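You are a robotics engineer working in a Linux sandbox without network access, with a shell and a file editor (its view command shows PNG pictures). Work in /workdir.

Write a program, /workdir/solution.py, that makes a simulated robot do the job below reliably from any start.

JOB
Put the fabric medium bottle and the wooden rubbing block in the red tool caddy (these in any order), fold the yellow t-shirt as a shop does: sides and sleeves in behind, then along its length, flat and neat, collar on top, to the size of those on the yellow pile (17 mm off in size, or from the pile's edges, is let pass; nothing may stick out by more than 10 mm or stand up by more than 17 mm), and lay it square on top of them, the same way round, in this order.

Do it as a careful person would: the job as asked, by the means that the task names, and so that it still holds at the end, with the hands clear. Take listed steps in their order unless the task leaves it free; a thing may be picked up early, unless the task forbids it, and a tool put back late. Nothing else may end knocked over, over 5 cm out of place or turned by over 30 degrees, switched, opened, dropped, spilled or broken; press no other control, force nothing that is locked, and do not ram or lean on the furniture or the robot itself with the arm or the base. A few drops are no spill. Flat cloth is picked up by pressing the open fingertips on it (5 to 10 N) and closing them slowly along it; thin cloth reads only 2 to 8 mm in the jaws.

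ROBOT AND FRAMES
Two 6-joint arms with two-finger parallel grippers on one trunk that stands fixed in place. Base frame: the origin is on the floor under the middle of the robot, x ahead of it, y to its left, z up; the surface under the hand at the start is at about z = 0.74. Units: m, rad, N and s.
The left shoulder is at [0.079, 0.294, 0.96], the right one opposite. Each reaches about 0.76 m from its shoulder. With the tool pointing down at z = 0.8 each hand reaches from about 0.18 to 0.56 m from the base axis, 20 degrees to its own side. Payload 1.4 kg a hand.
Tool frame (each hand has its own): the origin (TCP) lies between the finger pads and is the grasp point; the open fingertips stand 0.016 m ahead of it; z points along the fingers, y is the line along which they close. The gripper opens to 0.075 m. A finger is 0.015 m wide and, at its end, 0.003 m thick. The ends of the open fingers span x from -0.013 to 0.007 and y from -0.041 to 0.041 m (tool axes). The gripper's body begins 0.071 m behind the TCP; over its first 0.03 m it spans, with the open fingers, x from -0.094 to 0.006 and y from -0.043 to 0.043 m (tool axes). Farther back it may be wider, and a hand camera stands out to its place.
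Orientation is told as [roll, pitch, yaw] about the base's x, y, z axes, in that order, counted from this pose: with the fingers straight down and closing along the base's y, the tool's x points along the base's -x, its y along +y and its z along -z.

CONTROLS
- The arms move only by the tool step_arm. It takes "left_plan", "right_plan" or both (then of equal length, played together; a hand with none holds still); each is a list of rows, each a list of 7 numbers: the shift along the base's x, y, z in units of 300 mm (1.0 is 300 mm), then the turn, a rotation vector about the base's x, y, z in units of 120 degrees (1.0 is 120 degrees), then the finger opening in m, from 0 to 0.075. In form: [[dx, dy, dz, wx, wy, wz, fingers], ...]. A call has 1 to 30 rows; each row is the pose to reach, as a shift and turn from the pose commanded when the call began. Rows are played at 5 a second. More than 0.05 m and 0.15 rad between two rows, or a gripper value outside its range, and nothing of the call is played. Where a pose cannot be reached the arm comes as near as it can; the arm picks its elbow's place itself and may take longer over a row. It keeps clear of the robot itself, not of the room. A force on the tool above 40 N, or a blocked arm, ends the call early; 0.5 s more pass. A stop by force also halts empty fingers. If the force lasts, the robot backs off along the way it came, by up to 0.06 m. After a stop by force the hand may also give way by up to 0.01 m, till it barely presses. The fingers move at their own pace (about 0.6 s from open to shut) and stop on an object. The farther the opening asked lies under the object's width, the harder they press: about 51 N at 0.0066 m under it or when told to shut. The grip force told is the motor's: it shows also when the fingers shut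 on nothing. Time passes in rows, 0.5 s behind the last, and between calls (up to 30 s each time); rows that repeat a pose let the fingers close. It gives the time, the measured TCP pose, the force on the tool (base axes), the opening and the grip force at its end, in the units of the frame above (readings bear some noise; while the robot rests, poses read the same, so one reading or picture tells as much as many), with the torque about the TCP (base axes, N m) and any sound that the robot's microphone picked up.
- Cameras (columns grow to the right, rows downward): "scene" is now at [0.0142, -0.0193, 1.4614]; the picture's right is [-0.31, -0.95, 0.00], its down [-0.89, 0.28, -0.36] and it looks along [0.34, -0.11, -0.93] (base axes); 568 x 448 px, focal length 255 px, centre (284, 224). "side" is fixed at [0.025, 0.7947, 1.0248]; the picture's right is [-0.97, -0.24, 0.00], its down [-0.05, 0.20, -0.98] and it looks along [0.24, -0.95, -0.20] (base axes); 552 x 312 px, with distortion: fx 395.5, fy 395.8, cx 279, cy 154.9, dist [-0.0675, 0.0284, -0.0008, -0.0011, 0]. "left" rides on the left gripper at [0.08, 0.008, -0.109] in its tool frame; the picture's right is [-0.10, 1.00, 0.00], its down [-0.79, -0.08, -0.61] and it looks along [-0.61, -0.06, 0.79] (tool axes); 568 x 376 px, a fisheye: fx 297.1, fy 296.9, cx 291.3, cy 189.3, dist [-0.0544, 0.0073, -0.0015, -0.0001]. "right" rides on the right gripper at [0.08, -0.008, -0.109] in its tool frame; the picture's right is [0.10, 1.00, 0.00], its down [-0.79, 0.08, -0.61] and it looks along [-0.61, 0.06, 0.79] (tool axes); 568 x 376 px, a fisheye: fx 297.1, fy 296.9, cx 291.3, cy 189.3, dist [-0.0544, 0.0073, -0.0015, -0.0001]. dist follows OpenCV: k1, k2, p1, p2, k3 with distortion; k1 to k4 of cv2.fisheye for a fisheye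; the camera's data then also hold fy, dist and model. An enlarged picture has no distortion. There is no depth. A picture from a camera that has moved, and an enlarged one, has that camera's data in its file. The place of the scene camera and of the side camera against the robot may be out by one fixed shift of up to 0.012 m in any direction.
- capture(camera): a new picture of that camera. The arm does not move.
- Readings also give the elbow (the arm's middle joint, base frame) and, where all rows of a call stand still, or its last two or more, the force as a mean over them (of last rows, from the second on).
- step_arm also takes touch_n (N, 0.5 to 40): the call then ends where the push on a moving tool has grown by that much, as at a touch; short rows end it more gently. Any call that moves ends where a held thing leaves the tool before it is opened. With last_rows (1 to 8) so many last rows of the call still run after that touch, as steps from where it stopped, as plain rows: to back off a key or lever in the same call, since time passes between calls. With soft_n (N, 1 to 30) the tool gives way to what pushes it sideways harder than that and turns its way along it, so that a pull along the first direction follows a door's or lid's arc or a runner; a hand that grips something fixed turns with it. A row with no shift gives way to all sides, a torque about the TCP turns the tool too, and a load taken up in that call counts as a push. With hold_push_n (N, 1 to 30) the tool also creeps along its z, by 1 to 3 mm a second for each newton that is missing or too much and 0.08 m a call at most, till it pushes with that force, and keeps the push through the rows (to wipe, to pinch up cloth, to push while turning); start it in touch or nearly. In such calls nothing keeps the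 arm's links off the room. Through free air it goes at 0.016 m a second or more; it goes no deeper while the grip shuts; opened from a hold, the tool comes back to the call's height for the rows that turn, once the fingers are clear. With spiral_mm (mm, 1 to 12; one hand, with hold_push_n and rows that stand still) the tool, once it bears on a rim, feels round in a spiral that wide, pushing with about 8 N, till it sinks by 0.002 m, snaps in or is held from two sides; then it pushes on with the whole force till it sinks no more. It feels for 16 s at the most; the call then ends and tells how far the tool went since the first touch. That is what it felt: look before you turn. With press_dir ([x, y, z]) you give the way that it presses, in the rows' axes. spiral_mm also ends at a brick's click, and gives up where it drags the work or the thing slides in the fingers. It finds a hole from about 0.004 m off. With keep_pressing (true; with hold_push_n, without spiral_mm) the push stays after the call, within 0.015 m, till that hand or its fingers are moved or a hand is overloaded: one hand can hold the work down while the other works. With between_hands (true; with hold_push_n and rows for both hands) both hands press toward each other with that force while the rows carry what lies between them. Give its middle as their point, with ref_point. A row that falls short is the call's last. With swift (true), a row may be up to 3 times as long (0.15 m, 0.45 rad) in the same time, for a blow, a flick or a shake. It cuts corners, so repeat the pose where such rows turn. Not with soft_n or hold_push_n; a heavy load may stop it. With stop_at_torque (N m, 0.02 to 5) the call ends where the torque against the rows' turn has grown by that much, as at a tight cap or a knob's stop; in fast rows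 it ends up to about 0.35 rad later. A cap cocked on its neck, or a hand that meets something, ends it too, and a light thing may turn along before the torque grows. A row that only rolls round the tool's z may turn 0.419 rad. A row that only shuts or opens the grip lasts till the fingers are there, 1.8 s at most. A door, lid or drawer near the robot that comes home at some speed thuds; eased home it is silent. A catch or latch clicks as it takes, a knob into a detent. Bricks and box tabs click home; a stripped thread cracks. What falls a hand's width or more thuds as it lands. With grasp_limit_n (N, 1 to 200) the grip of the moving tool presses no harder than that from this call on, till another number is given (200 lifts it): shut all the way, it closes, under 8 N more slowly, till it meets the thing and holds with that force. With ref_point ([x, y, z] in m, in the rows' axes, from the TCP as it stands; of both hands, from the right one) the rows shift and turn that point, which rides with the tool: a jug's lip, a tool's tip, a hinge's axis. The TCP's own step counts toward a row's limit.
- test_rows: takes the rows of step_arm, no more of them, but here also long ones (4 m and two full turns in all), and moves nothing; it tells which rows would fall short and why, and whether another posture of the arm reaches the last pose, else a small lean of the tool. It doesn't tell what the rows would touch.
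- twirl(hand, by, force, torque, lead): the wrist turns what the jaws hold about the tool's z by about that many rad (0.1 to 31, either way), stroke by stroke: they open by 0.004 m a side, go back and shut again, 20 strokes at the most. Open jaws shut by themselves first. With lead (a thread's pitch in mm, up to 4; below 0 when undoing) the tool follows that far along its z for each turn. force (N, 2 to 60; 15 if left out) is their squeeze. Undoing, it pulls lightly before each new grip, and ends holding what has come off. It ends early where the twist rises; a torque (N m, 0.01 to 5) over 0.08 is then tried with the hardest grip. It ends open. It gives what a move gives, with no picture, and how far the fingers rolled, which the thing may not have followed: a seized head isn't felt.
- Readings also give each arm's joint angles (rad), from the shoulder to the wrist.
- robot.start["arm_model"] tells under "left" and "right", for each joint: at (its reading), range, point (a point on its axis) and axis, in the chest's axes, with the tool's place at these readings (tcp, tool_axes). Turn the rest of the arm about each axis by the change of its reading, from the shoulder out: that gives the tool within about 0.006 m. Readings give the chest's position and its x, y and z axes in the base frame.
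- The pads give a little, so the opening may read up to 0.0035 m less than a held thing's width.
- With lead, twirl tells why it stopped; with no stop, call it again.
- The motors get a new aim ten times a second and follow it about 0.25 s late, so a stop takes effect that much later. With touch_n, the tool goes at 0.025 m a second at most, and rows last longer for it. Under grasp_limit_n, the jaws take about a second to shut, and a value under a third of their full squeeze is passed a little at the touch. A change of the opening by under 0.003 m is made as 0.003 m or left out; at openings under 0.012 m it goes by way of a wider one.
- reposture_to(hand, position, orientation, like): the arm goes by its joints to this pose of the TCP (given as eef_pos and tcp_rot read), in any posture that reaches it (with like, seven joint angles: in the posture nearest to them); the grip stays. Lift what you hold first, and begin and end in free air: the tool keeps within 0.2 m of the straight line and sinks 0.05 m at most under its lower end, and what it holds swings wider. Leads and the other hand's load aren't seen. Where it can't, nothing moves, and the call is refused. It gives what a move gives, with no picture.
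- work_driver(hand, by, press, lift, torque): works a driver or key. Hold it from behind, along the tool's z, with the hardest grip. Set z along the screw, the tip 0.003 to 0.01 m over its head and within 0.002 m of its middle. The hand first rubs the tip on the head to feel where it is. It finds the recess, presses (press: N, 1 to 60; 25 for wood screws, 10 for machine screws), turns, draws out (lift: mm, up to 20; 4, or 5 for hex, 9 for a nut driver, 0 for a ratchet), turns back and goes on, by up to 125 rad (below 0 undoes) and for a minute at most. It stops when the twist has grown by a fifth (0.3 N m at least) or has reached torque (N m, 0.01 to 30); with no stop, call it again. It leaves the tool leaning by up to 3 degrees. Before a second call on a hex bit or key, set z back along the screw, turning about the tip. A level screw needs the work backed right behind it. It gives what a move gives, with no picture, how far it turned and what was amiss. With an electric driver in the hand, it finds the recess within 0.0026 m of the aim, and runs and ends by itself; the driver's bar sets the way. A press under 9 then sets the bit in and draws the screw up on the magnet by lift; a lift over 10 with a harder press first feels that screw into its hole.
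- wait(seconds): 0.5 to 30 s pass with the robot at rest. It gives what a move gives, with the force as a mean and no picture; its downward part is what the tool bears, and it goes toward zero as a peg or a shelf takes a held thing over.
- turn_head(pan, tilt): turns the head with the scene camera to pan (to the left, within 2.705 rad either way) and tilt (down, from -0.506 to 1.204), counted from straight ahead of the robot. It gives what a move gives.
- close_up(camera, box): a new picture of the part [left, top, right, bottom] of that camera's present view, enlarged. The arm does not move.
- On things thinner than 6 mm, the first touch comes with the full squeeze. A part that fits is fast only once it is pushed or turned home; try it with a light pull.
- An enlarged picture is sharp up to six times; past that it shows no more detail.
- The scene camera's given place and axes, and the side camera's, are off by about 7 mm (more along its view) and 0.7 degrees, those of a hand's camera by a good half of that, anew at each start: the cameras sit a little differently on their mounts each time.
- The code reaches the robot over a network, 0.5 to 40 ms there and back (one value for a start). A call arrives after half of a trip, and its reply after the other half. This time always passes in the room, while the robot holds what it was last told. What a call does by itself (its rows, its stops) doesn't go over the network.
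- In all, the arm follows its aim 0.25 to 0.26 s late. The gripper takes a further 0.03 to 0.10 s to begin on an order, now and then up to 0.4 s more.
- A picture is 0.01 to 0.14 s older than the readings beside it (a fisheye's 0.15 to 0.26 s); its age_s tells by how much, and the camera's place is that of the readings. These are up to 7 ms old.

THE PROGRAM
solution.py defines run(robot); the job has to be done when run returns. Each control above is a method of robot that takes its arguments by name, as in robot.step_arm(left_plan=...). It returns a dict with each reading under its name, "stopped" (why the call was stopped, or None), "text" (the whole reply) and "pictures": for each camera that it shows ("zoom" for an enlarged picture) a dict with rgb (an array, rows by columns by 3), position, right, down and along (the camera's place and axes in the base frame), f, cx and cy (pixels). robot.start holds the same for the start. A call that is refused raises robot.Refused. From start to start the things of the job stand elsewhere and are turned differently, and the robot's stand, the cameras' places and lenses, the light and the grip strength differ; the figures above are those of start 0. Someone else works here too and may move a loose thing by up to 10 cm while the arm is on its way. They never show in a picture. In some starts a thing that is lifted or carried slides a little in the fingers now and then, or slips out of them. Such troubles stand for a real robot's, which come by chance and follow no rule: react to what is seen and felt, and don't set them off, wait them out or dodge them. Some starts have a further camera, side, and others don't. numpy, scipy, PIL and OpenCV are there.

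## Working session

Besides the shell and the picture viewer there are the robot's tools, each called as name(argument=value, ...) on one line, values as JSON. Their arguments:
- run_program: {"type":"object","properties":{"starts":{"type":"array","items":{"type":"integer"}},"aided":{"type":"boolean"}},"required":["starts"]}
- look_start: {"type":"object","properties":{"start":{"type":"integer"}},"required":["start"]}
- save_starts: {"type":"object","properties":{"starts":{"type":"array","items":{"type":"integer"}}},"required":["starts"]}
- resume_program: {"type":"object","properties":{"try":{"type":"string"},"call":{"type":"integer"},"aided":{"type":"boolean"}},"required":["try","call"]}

Start 0 reads:
clock: 0.0
left_eef_pos: [0.3415, 0.2016, 0.976]
left_tcp_rot: [0.003, -0.01, -0.01]
left_wrist_force: [0.1, 0.5, -0.4]
left_moment: [0.03, 0.01, 0.0]
left_width: 0.0751
left_gripper_force: 0.0
left_joint angles: [0.298, 0.251, 0.0, 1.557, 1.325, 1.576, 0.288]
left_elbow: [0.142, 0.2749, 1.2161]
right_eef_pos: [0.2718, -0.0348, 0.9746]
right_tcp_rot: [0.003, -0.005, 0.009]
right_wrist_force: [-0.8, -0.3, -1.0]
right_moment: [0.0, 0.0, 0.0]
right_width: 0.0751
right_gripper_force: 0.1
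right_joint angles: [0.805, 0.37, 0.0, 1.407, 1.36, 1.573, 0.796]
right_elbow: [0.14, -0.217, 1.206]
chest position: [-0.0, 0.0001, 0.9601]
chest axes: [[1.0, 0.0, 0.0], [0.0, 1.0, 0.0], [0.0, 0.0, 1.0]]
head pan, tilt: [-0.311, 1.201]
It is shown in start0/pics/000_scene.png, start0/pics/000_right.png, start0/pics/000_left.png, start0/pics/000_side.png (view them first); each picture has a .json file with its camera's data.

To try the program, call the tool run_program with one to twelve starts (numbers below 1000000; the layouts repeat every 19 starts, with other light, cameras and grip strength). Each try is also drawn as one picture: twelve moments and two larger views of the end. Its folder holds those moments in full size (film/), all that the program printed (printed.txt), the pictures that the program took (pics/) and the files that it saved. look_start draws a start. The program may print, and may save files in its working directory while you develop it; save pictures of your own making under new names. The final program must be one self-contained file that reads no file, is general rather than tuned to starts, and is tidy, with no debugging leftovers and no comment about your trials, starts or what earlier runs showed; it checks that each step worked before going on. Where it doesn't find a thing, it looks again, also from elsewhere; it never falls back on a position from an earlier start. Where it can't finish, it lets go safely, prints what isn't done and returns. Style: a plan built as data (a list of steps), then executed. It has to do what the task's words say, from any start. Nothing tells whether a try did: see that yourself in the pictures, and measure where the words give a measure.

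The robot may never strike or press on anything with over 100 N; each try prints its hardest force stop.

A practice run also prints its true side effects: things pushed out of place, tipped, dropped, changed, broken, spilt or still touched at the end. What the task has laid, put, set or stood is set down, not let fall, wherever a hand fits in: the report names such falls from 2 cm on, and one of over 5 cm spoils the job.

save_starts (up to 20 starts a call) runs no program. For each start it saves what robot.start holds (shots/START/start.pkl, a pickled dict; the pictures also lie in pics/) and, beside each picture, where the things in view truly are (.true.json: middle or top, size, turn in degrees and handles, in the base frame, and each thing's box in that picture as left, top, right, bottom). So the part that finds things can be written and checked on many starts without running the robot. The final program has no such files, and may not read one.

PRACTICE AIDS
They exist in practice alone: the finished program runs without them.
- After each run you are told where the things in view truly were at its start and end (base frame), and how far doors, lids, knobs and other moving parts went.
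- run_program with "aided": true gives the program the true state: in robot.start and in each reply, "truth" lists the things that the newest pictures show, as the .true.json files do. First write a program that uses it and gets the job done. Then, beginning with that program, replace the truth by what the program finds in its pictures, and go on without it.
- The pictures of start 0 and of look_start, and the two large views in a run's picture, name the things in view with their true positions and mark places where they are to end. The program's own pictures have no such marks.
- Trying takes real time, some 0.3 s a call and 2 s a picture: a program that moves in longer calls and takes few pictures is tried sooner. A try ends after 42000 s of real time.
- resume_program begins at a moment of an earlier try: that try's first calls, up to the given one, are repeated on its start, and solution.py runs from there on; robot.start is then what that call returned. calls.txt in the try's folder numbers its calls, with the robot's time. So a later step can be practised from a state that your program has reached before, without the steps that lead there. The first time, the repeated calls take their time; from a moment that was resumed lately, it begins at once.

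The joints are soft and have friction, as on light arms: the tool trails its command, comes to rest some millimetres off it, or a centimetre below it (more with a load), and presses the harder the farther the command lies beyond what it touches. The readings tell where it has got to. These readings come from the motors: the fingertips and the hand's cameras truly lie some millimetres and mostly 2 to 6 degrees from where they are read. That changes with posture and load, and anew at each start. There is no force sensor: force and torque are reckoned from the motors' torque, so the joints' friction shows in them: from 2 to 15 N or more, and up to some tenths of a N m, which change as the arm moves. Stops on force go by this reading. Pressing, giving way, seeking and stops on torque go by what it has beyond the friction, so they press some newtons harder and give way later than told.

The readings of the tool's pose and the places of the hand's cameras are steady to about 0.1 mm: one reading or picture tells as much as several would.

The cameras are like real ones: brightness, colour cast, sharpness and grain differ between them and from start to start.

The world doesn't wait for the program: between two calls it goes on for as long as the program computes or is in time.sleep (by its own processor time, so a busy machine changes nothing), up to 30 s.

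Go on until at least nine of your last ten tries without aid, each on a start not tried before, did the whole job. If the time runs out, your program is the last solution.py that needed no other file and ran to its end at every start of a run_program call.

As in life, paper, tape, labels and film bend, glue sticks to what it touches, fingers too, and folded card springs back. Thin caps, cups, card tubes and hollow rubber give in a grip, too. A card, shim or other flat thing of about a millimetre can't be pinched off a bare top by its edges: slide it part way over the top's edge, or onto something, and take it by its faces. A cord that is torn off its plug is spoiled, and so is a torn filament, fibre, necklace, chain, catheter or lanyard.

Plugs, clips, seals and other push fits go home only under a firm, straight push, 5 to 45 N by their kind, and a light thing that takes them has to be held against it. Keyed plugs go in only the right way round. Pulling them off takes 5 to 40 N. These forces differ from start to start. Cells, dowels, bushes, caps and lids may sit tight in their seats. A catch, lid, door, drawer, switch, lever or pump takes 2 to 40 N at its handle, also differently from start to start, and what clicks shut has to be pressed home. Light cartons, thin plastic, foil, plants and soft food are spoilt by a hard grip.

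```bash
cd /workdir; ls -laR . | head -50; nproc; free -g; python3 -c "import cv2, scipy, numpy; print(cv2.__version__, scipy.__version__, numpy.__version__)"; for f in start0/pics/*.json; do echo $f; cat $f; echo; done
```

```text
.:
total 16
drwxr-xr-x  4 agent agent 4096 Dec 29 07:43 .
drwxr-xr-x 22 root  root  4096 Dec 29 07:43 ..
drwxr-xr-x  2 agent agent 4096 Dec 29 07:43 pics
drwxr-xr-x  3 agent agent 4096 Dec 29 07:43 start0

./pics:
total 8
drwxr-xr-x 2 agent agent 4096 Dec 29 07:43 .
drwxr-xr-x 4 agent agent 4096 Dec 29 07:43 ..

./start0:
total 12
drwxr-xr-x 3 agent agent 4096 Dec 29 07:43 .
drwxr-xr-x 4 agent agent 4096 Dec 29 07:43 ..
drwxr-xr-x 2 agent agent 4096 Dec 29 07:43 pics

./start0/pics:
total 1188
drwxr-xr-x 2 agent agent   4096 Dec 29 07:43 .
drwxr-xr-x 3 agent agent   4096 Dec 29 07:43 ..
-rw-r--r-- 1 agent agent    277 Jan  1  1970 000_left.json
-rw-r--r-- 1 agent agent 328615 Jan  1  1970 000_left.png
-rw-r--r-- 1 agent agent    276 Jan  1  1970 000_right.json
-rw-r--r-- 1 agent agent 283677 Jan  1  1970 000_right.png
-rw-r--r-- 1 agent agent    198 Jan  1  1970 000_scene.json
-rw-r--r-- 1 agent agent 374342 Jan  1  1970 000_scene.png
-rw-r--r-- 1 agent agent    275 Jan  1  1970 000_side.json
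-rw-r--r-- 1 agent agent 192633 Jan  1  1970 000_side.png
2
               total        used        free      shared  buff/cache   available
Mem:               3           0           3           0           0           3
Swap:              0           0           0
4.12.0 1.16.1 2.3.5
start0/pics/000_left.json
{"position": [0.2606, 0.2098, 1.0857], "right": [0.1078, 0.9942, 0.0033], "down": [0.7805, -0.0867, 0.6192], "along": [0.6159, -0.0642, -0.7852], "f": 297.1, "cx": 291.3, "cy": 189.3, "fy": 296.9, "dist": [-0.0544, 0.0073, -0.0015, -0.0001], "model": "fisheye", "age_s": 0.222}
start0/pics/000_right.json
{"position": [0.1912, -0.0433, 1.0834], "right": [-0.1056, 0.9944, 0.0022], "down": [0.7829, 0.0818, 0.6167], "along": [0.6131, 0.0669, -0.7872], "f": 297.1, "cx": 291.3, "cy": 189.3, "fy": 296.9, "dist": [-0.0544, 0.0073, -0.0015, -0.0001], "model": "fisheye", "age_s": 0.19}
start0/pics/000_scene.json
{"position": [0.0142, -0.0193, 1.4614], "right": [-0.3056, -0.9522, 0.0], "down": [-0.8875, 0.2848, -0.3624], "along": [0.345, -0.1107, -0.932], "f": 255.3, "cx": 284.0, "cy": 224.0, "age_s": 0.035}
start0/pics/000_side.json
{"position": [0.025, 0.7947, 1.0248], "right": [-0.9695, -0.245, 0.0], "down": [-0.0494, 0.1954, -0.9795], "along": [0.24, -0.9496, -0.2015], "f": 395.5, "cx": 279.0, "cy": 154.9, "fy": 395.8, "dist": [-0.0675, 0.0284, -0.0008, -0.0011, 0], "model": "radial", "age_s": 0.061}
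```

View /workdir/start0/pics/000_scene.png

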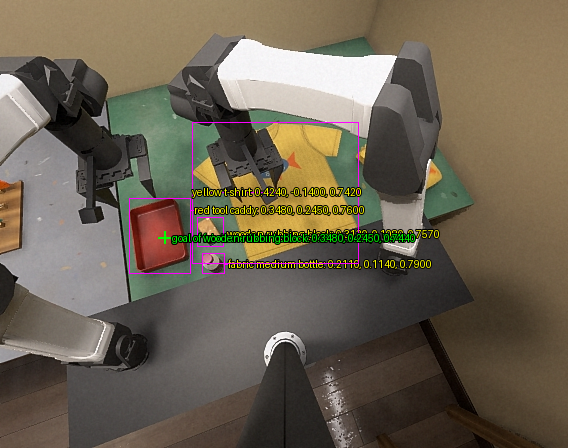

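View /workdir/start0/pics/000_right.png

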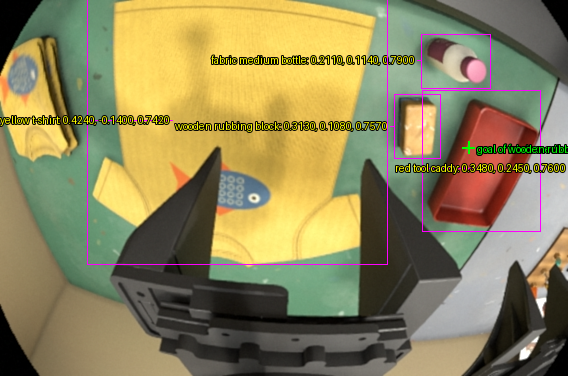

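View /workdir/start0/pics/000_left.png

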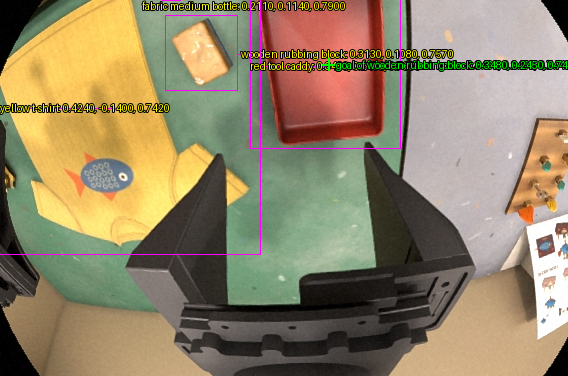

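View /workdir/start0/pics/000_side.png

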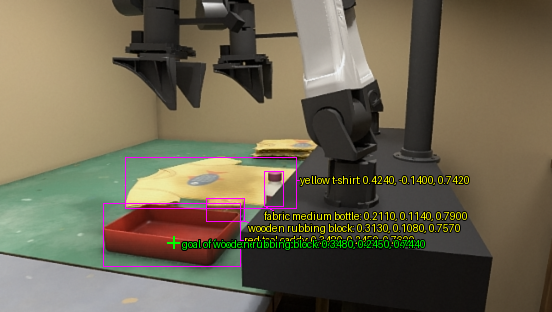

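save_starts(starts=[0,1,2,3,4,5,6,7,8,9,10,11,12,13,14,15,16,17,18])

```text
shots/0: start.pkl, pics/000_scene.true.json, pics/000_right.true.json, pics/000_left.true.json, pics/000_side.true.json
shots/1: start.pkl, pics/000_scene.true.json, pics/000_right.true.json, pics/000_left.true.json, pics/000_side.true.json
shots/2: start.pkl, pics/000_scene.true.json, pics/000_right.true.json, pics/000_left.true.json, pics/000_side.true.json
shots/3: start.pkl, pics/000_scene.true.json, pics/000_right.true.json, pics/000_left.true.json, pics/000_side.true.json
shots/4: start.pkl, pics/000_scene.true.json, pics/000_right.true.json, pics/000_left.true.json, pics/000_side.true.json
shots/5: start.pkl, pics/000_scene.true.json, pics/000_right.true.json, pics/000_left.true.json, pics/000_side.true.json
shots/6: start.pkl, pics/000_scene.true.json, pics/000_right.true.json, pics/000_left.true.json, pics/000_side.true.json
shots/7: start.pkl, pics/000_scene.true.json, pics/000_right.true.json, pics/000_left.true.json, pics/000_side.true.json
shots/8: start.pkl, pics/000_scene.true.json, pics/000_right.true.json, pics/000_left.true.json, pics/000_side.true.json
shots/9: start.pkl, pics/000_scene.true.json, pics/000_right.true.json, pics/000_left.true.json, pics/000_side.true.json
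shots/10: start.pkl, pics/000_scene.true.json, pics/000_right.true.json, pics/000_left.true.json, pics/000_side.true.json
shots/11: start.pkl, pics/000_scene.true.json, pics/000_right.true.json, pics/000_left.true.json, pics/000_side.true.json
shots/12: start.pkl, pics/000_scene.true.json, pics/000_right.true.json, pics/000_left.true.json, pics/000_side.true.json
shots/13: start.pkl, pics/000_scene.true.json, pics/000_right.true.json, pics/000_left.true.json, pics/000_side.true.json
shots/14: start.pkl, pics/000_scene.true.json, pics/000_right.true.json, pics/000_left.true.json, pics/000_side.true.json
shots/15: start.pkl, pics/000_scene.true.json, pics/000_right.true.json, pics/000_left.true.json, pics/000_side.true.json
shots/16: start.pkl, pics/000_scene.true.json, pics/000_right.true.json, pics/000_left.true.json, pics/000_side.true.json
shots/17: start.pkl, pics/000_scene.true.json, pics/000_right.true.json, pics/000_left.true.json, pics/000_side.true.json
shots/18: start.pkl, pics/000_scene.true.json, pics/000_right.true.json, pics/000_left.true.json, pics/000_side.true.json
```

look_start(start=1)

```text
clock: 0.0
left_eef_pos: [0.3106, 0.1227, 0.9527]
left_tcp_rot: [-0.011, -0.004, -0.009]
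left_wrist_force: [-1.2, 0.9, -0.6]
left_moment: [-0.03, -0.03, 0.0]
left_width: 0.0751
left_gripper_force: 0.0
left_joint angles: [0.539, 0.271, 0.0, 1.625, 1.237, 1.564, 0.531]
left_elbow: [0.138, 0.253, 1.2142]
right_eef_pos: [0.3211, -0.0929, 0.9525]
right_tcp_rot: [0.009, -0.002, 0.007]
right_wrist_force: [-1.2, 0.1, 0.3]
right_moment: [0.03, 0.0, -0.01]
right_width: 0.0751
right_gripper_force: 0.1
right_joint angles: [0.593, 0.368, 0.0, 1.494, 1.271, 1.564, 0.588]
right_elbow: [0.1551, -0.2349, 1.206]
chest position: [-0.0001, 0.0001, 0.96]
chest axes: [[1.0, 0.0, 0.0], [0.0, 1.0, 0.0], [0.0, 0.0, 1.0]]
head pan, tilt: [-0.23, 1.112]
pictures: runs/002_start1/pics/000_scene.png, runs/002_start1/pics/000_right.png, runs/002_start1/pics/000_left.png, runs/002_start1/pics/000_side.png
```

```bash
cd /workdir; ls shots/0 shots/0/pics; cat shots/0/pics/*.true.json; python3 -c "
import pickle
d=pickle.load(open('shots/0/start.pkl','rb'))
for k,v in d.items():
    if k=='pictures':
        for c,p in v.items(): print(c,{a:(b if a!='rgb' else b.shape) for a,b in p.items()})
    else: print(k,':',v)
"
```

```text
shots/0:
pics
start.pkl

shots/0/pics:
000_left.json
000_left.png
000_left.true.json
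000_right.json
000_right.png
000_right.true.json
000_scene.json
000_scene.png
000_scene.true.json
000_side.json
000_side.png
000_side.true.json
{"time_s": 0.0, "things": [{"name": "fabric medium bottle", "centre": [0.211, 0.114, 0.79], "size": [0.04, 0.04, 0.1], "yaw": -95.0, "tilt": 0, "foot_top_z": [0.74, 0.84], "box": [142, -56, 218, -1]}, {"name": "tool caddy", "top": [0.348, 0.245, 0.744], "size": [0.124, 0.184], "yaw": -90.0}, {"name": "wooden rubbing block", "centre": [0.313, 0.108, 0.757], "size": [0.042, 0.07, 0.034], "yaw": -74.0, "tilt": 0, "foot_top_z": [0.74, 0.774], "box": [165, 15, 237, 90]}, {"name": "yellow t-shirt", "centre": [0.424, -0.14, 0.742], "corners": [[0.193, 0.027, 0.742], [0.193, -0.306, 0.742], [0.539, -0.392, 0.743], [0.539, 0.112, 0.743]], "top_z": 0.748, "own_corners": [[0.193, 0.027, 0.742], [0.193, -0.306, 0.742], [0.539, -0.392, 0.743], [0.539, 0.112, 0.743]], "lies_open": 1.0, "neck": [0.627, -0.14, 0.742], "box": [-20, -42, 260, 254]}, {"name": "red tool caddy", "centre": [0.348, 0.245, 0.76], "size": [0.13, 0.19, 0.04], "yaw": -90.0, "tilt": 0, "foot_top_z": [0.74, 0.78], "box": [250, -22, 400, 148]}]}{"time_s": 0.0, "things": [{"name": "fabric medium bottle", "centre": [0.211, 0.114, 0.79], "size": [0.04, 0.04, 0.1], "yaw": -95.0, "tilt": 0, "foot_top_z": [0.74, 0.84], "box": [421, 34, 490, 88]}, {"name": "tool caddy", "top": [0.348, 0.245, 0.744], "size": [0.124, 0.184], "yaw": -90.0}, {"name": "wooden rubbing block", "centre": [0.313, 0.108, 0.757], "size": [0.042, 0.07, 0.034], "yaw": -74.0, "tilt": 0, "foot_top_z": [0.74, 0.774], "box": [394, 94, 440, 158]}, {"name": "yellow t-shirt", "centre": [0.424, -0.14, 0.742], "corners": [[0.193, 0.027, 0.742], [0.193, -0.306, 0.742], [0.539, -0.392, 0.743], [0.539, 0.112, 0.743]], "top_z":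 0.748, "own_corners": [[0.193, 0.027, 0.742], [0.193, -0.306, 0.742], [0.539, -0.392, 0.743], [0.539, 0.112, 0.743]], "lies_open": 1.0, "neck": [0.627, -0.14, 0.742], "box": [87, -20, 387, 264]}, {"name": "red tool caddy", "centre": [0.348, 0.245, 0.76], "size": [0.13, 0.19, 0.04], "yaw": -90.0, "tilt": 0, "foot_top_z": [0.74, 0.78], "box": [422, 90, 540, 231]}]}{"time_s": 0.0, "things": [{"name": "fabric medium bottle", "centre": [0.211, 0.114, 0.79], "size": [0.04, 0.04, 0.1], "yaw": -95.0, "tilt": 0, "foot_top_z": [0.74, 0.84], "box": [202, 253, 224, 273]}, {"name": "tool caddy", "top": [0.348, 0.245, 0.744], "size": [0.124, 0.184], "yaw": -90.0}, {"name": "wooden rubbing block", "centre": [0.313, 0.108, 0.757], "size": [0.042, 0.07, 0.034], "yaw": -74.0, "tilt": 0, "foot_top_z": [0.74, 0.774], "box": [197, 217, 223, 246]}, {"name": "yellow t-shirt", "centre": [0.424, -0.14, 0.742], "corners": [[0.193, 0.027, 0.742], [0.193, -0.306, 0.742], [0.539, -0.392, 0.743], [0.539, 0.112, 0.743]], "top_z": 0.748, "own_corners": [[0.193, 0.027, 0.742], [0.193, -0.306, 0.742], [0.539, -0.392, 0.743], [0.539, 0.112, 0.743]], "lies_open": 1.0, "neck": [0.627, -0.14, 0.742], "box": [192, 122, 358, 263]}, {"name": "red tool caddy", "centre": [0.348, 0.245, 0.76], "size": [0.13, 0.19, 0.04], "yaw": -90.0, "tilt": 0, "foot_top_z": [0.74, 0.78], "box": [129, 198, 190, 273]}]}{"time_s": 0.0, "things": [{"name": "fabric medium bottle", "centre": [0.211, 0.114, 0.79], "size": [0.04, 0.04, 0.1], "yaw": -95.0, "tilt": 0, "foot_top_z": [0.74, 0.84], "box": [264, 171, 283, 206]}, {"name": "tool caddy", "top": [0.348, 0.245, 0.744], "size": [0.124, 0.184], "yaw": -90.0}, {"name": "wooden rubbing block", "centre": [0.313, 0.108, 0.757], "size": [0.042, 0.07, 0.034], "yaw": -74.0, "tilt": 0, "foot_top_z":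 [0.74, 0.774], "box": [206, 198, 244, 221]}, {"name": "yellow t-shirt", "centre": [0.424, -0.14, 0.742], "corners": [[0.193, 0.027, 0.742], [0.193, -0.306, 0.742], [0.539, -0.392, 0.743], [0.539, 0.112, 0.743]], "top_z": 0.748, "own_corners": [[0.193, 0.027, 0.742], [0.193, -0.306, 0.742], [0.539, -0.392, 0.743], [0.539, 0.112, 0.743]], "lies_open": 1.0, "neck": [0.627, -0.14, 0.742], "box": [125, 157, 296, 208]}, {"name": "red tool caddy", "centre": [0.348, 0.245, 0.76], "size": [0.13, 0.19, 0.04], "yaw": -90.0, "tilt": 0, "foot_top_z": [0.74, 0.78], "box": [103, 203, 240, 266]}]}stopped : None
text : clock: 0.0
left_eef_pos: [0.3415, 0.2016, 0.976]
left_tcp_rot: [0.003, -0.01, -0.01]
left_wrist_force: [0.1, 0.5, -0.4]
left_moment: [0.03, 0.01, 0.0]
left_width: 0.0751
left_gripper_force: 0.0
left_joint angles: [0.298, 0.251, 0.0, 1.557, 1.325, 1.576, 0.288]
left_elbow: [0.142, 0.2749, 1.2161]
right_eef_pos: [0.2718, -0.0348, 0.9746]
right_tcp_rot: [0.003, -0.005, 0.009]
right_wrist_force: [-0.8, -0.3, -1.0]
right_moment: [0.0, 0.0, 0.0]
right_width: 0.0751
right_gripper_force: 0.1
right_joint angles: [0.805, 0.37, 0.0, 1.407, 1.36, 1.573, 0.796]
right_elbow: [0.14, -0.217, 1.206]
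chest position: [-0.0, 0.0001, 0.9601]
chest axes: [[1.0, 0.0, 0.0], [0.0, 1.0, 0.0], [0.0, 0.0, 1.0]]
head pan, tilt: [-0.311, 1.201]
clock : 0.0
left_eef_pos : [0.3415, 0.2016, 0.976]
left_tcp_rot : [0.003, -0.01, -0.01]
left_wrist_force : [0.1, 0.5, -0.4]
left_moment : [0.03, 0.01, 0.0]
left_width : 0.0751
left_gripper_force : 0.0
left_joint angles : [0.298, 0.251, 0.0, 1.557, 1.325, 1.576, 0.288]
left_elbow : [0.142, 0.2749, 1.2161]
right_eef_pos : [0.2718, -0.0348, 0.9746]
right_tcp_rot : [0.003, -0.005, 0.009]
right_wrist_force : [-0.8, -0.3, -1.0]
right_moment : [0.0, 0.0, 0.0]
right_width : 0.0751
right_gripper_force : 0.1
right_joint angles : [0.805, 0.37, 0.0, 1.407, 1.36, 1.573, 0.796]
right_elbow : [0.14, -0.217, 1.206]
chest position : [-0.0, 0.0001, 0.9601]
chest axes : [[1.0, 0.0, 0.0], [0.0, 1.0, 0.0], [0.0, 0.0, 1.0]]
head pan, tilt : [-0.311, 1.201]
scene {'position': array([ 0.0142, -0.0193,  1.4614]), 'right': array([-0.3056, -0.9522,  0.    ]), 'down': array([-0.8875,  0.2848, -0.3624]), 'along': array([ 0.345 , -0.1107, -0.932 ]), 'f': 255.3, 'cx': 284.0, 'cy': 224.0, 'age_s': 0.035, 'rgb': (448, 568, 3)}
right {'position': array([ 0.1912, -0.0433,  1.0834]), 'right': array([-0.1056,  0.9944,  0.0022]), 'down': array([0.7829, 0.0818, 0.6167]), 'along': array([ 0.6131,  0.0669, -0.7872]), 'f': 297.1, 'cx': 291.3, 'cy': 189.3, 'fy': 296.9, 'dist': array([-0.0544,  0.0073, -0.0015, -0.0001]), 'model': 'fisheye', 'age_s': 0.19, 'rgb': (376, 568, 3)}
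left {'position': array([0.2606, 0.2098, 1.0857]), 'right': array([0.1078, 0.9942, 0.0033]), 'down': array([ 0.7805, -0.0867,  0.6192]), 'along': array([ 0.6159, -0.0642, -0.7852]), 'f': 297.1, 'cx': 291.3, 'cy': 189.3, 'fy': 296.9, 'dist': array([-0.0544,  0.0073, -0.0015, -0.0001]), 'model': 'fisheye', 'age_s': 0.222, 'rgb': (376, 568, 3)}
side {'position': array([0.025 , 0.7947, 1.0248]), 'right': array([-0.9695, -0.245 ,  0.    ]), 'down': array([-0.0494,  0.1954, -0.9795]), 'along': array([ 0.24  , -0.9496, -0.2015]), 'f': 395.5, 'cx': 279.0, 'cy': 154.9, 'fy': 395.8, 'dist': array([-0.0675,  0.0284, -0.0008, -0.0011,  0.    ]), 'model': 'radial', 'age_s': 0.061, 'rgb': (312, 552, 3)}
arm_model : {'left': {'at': [0.29775, 0.25168, 0.0, 1.55596, 1.3254, 1.57603, 0.28728], 'range': [[-2.58309, 3.01942], [-1.53589, 2.05949], [0.0, 0.0], [0.03491, 3.05433], [-1.53589, 1.53589], [0.03491, 3.10669], [-2.05949, 2.05949]], 'point': [[0.06, 0.3, -0.0409], [0.0791, 0.2941, 0.0], [0.0791, 0.2941, 0.0], [0.142, 0.2748, 0.2557], [0.3831, 0.2008, 0.2565], [0.4215, 0.189, 0.1828], [0.3841, 0.2007, 0.1472]], 'axis': [[0.0, 0.0, -1.0], [0.2934, 0.956, 0.0], [0.0, 0.0, 0.0], [0.2934, 0.956, 0.0], [0.2934, 0.956, 0.0], [0.9559, -0.2934, 0.0085], [-0.0097, -0.0025, 1.0]], 'slides': [False, False, False, False, False, False, False], 'tcp': [0.3413, 0.2015, 0.0158], 'tool_axes': [[-0.9999, 0.0105, -0.0097], [0.0105, 0.9999, 0.0027], [0.0097, 0.0025, -1.0]]}, 'right': {'at': [0.80477, 0.36914, 0.0, 1.40691, 1.35926, 1.57307, 0.79639], 'range': [[-2.58309, 3.01942], [-1.53589, 2.05949], [0.0, 0.0], [0.03491, 3.05433], [-1.53589, 1.53589], [0.03491, 3.10669], [-2.05949, 2.05949]], 'point': [[0.06, -0.3, -0.0409], [0.0738, -0.2856, 0.0], [0.0738, -0.2856, 0.0], [0.1399, -0.2169, 0.2462], [0.3147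, -0.0353, 0.255], [0.3424, -0.0065, 0.1813], [0.3152, -0.0349, 0.1457]], 'axis': [[0.0, 0.0, 1.0], [-0.7206, 0.6933, 0.0], [0.0, 0.0, 0.0], [-0.7206, 0.6933, 0.0], [-0.7206, 0.6933, 0.0], [-0.6933, -0.7206, -0.0062], [0.0059, 0.0029, -1.0]], 'slides': [False, False, False, False, False, False, False], 'tcp': [0.272, -0.0348, 0.0145], 'tool_axes': [[-0.9999, -0.0083, -0.0059], [-0.0083, 1.0, 0.0029], [0.0059, 0.0029, -1.0]]}}
```

```bash
cd /workdir; mkdir -p dev; cat > dev/mont.py <<'E'
import pickle, numpy as np, cv2
for name,ids in (('a',range(0,9)),('b',range(9,19))):
    ims=[]
    for i in ids:
        d=pickle.load(open(f'shots/{i}/start.pkl','rb'))
        im=d['pictures']['scene']['rgb'][:,:,::-1].copy()
        im=cv2.resize(im,(568,448))
        cv2.putText(im,str(i),(5,25),0,1,(0,0,255),2)
        ims.append(im)
    while len(ims)%3: ims.append(ims[0]*0)
    cv2.imwrite(f'dev/m_{name}.png',np.vstack([np.hstack(ims[i:i+3]) for i in range(0,len(ims),3)]))
E
python3 dev/mont.py
```

```text
(no output)
```

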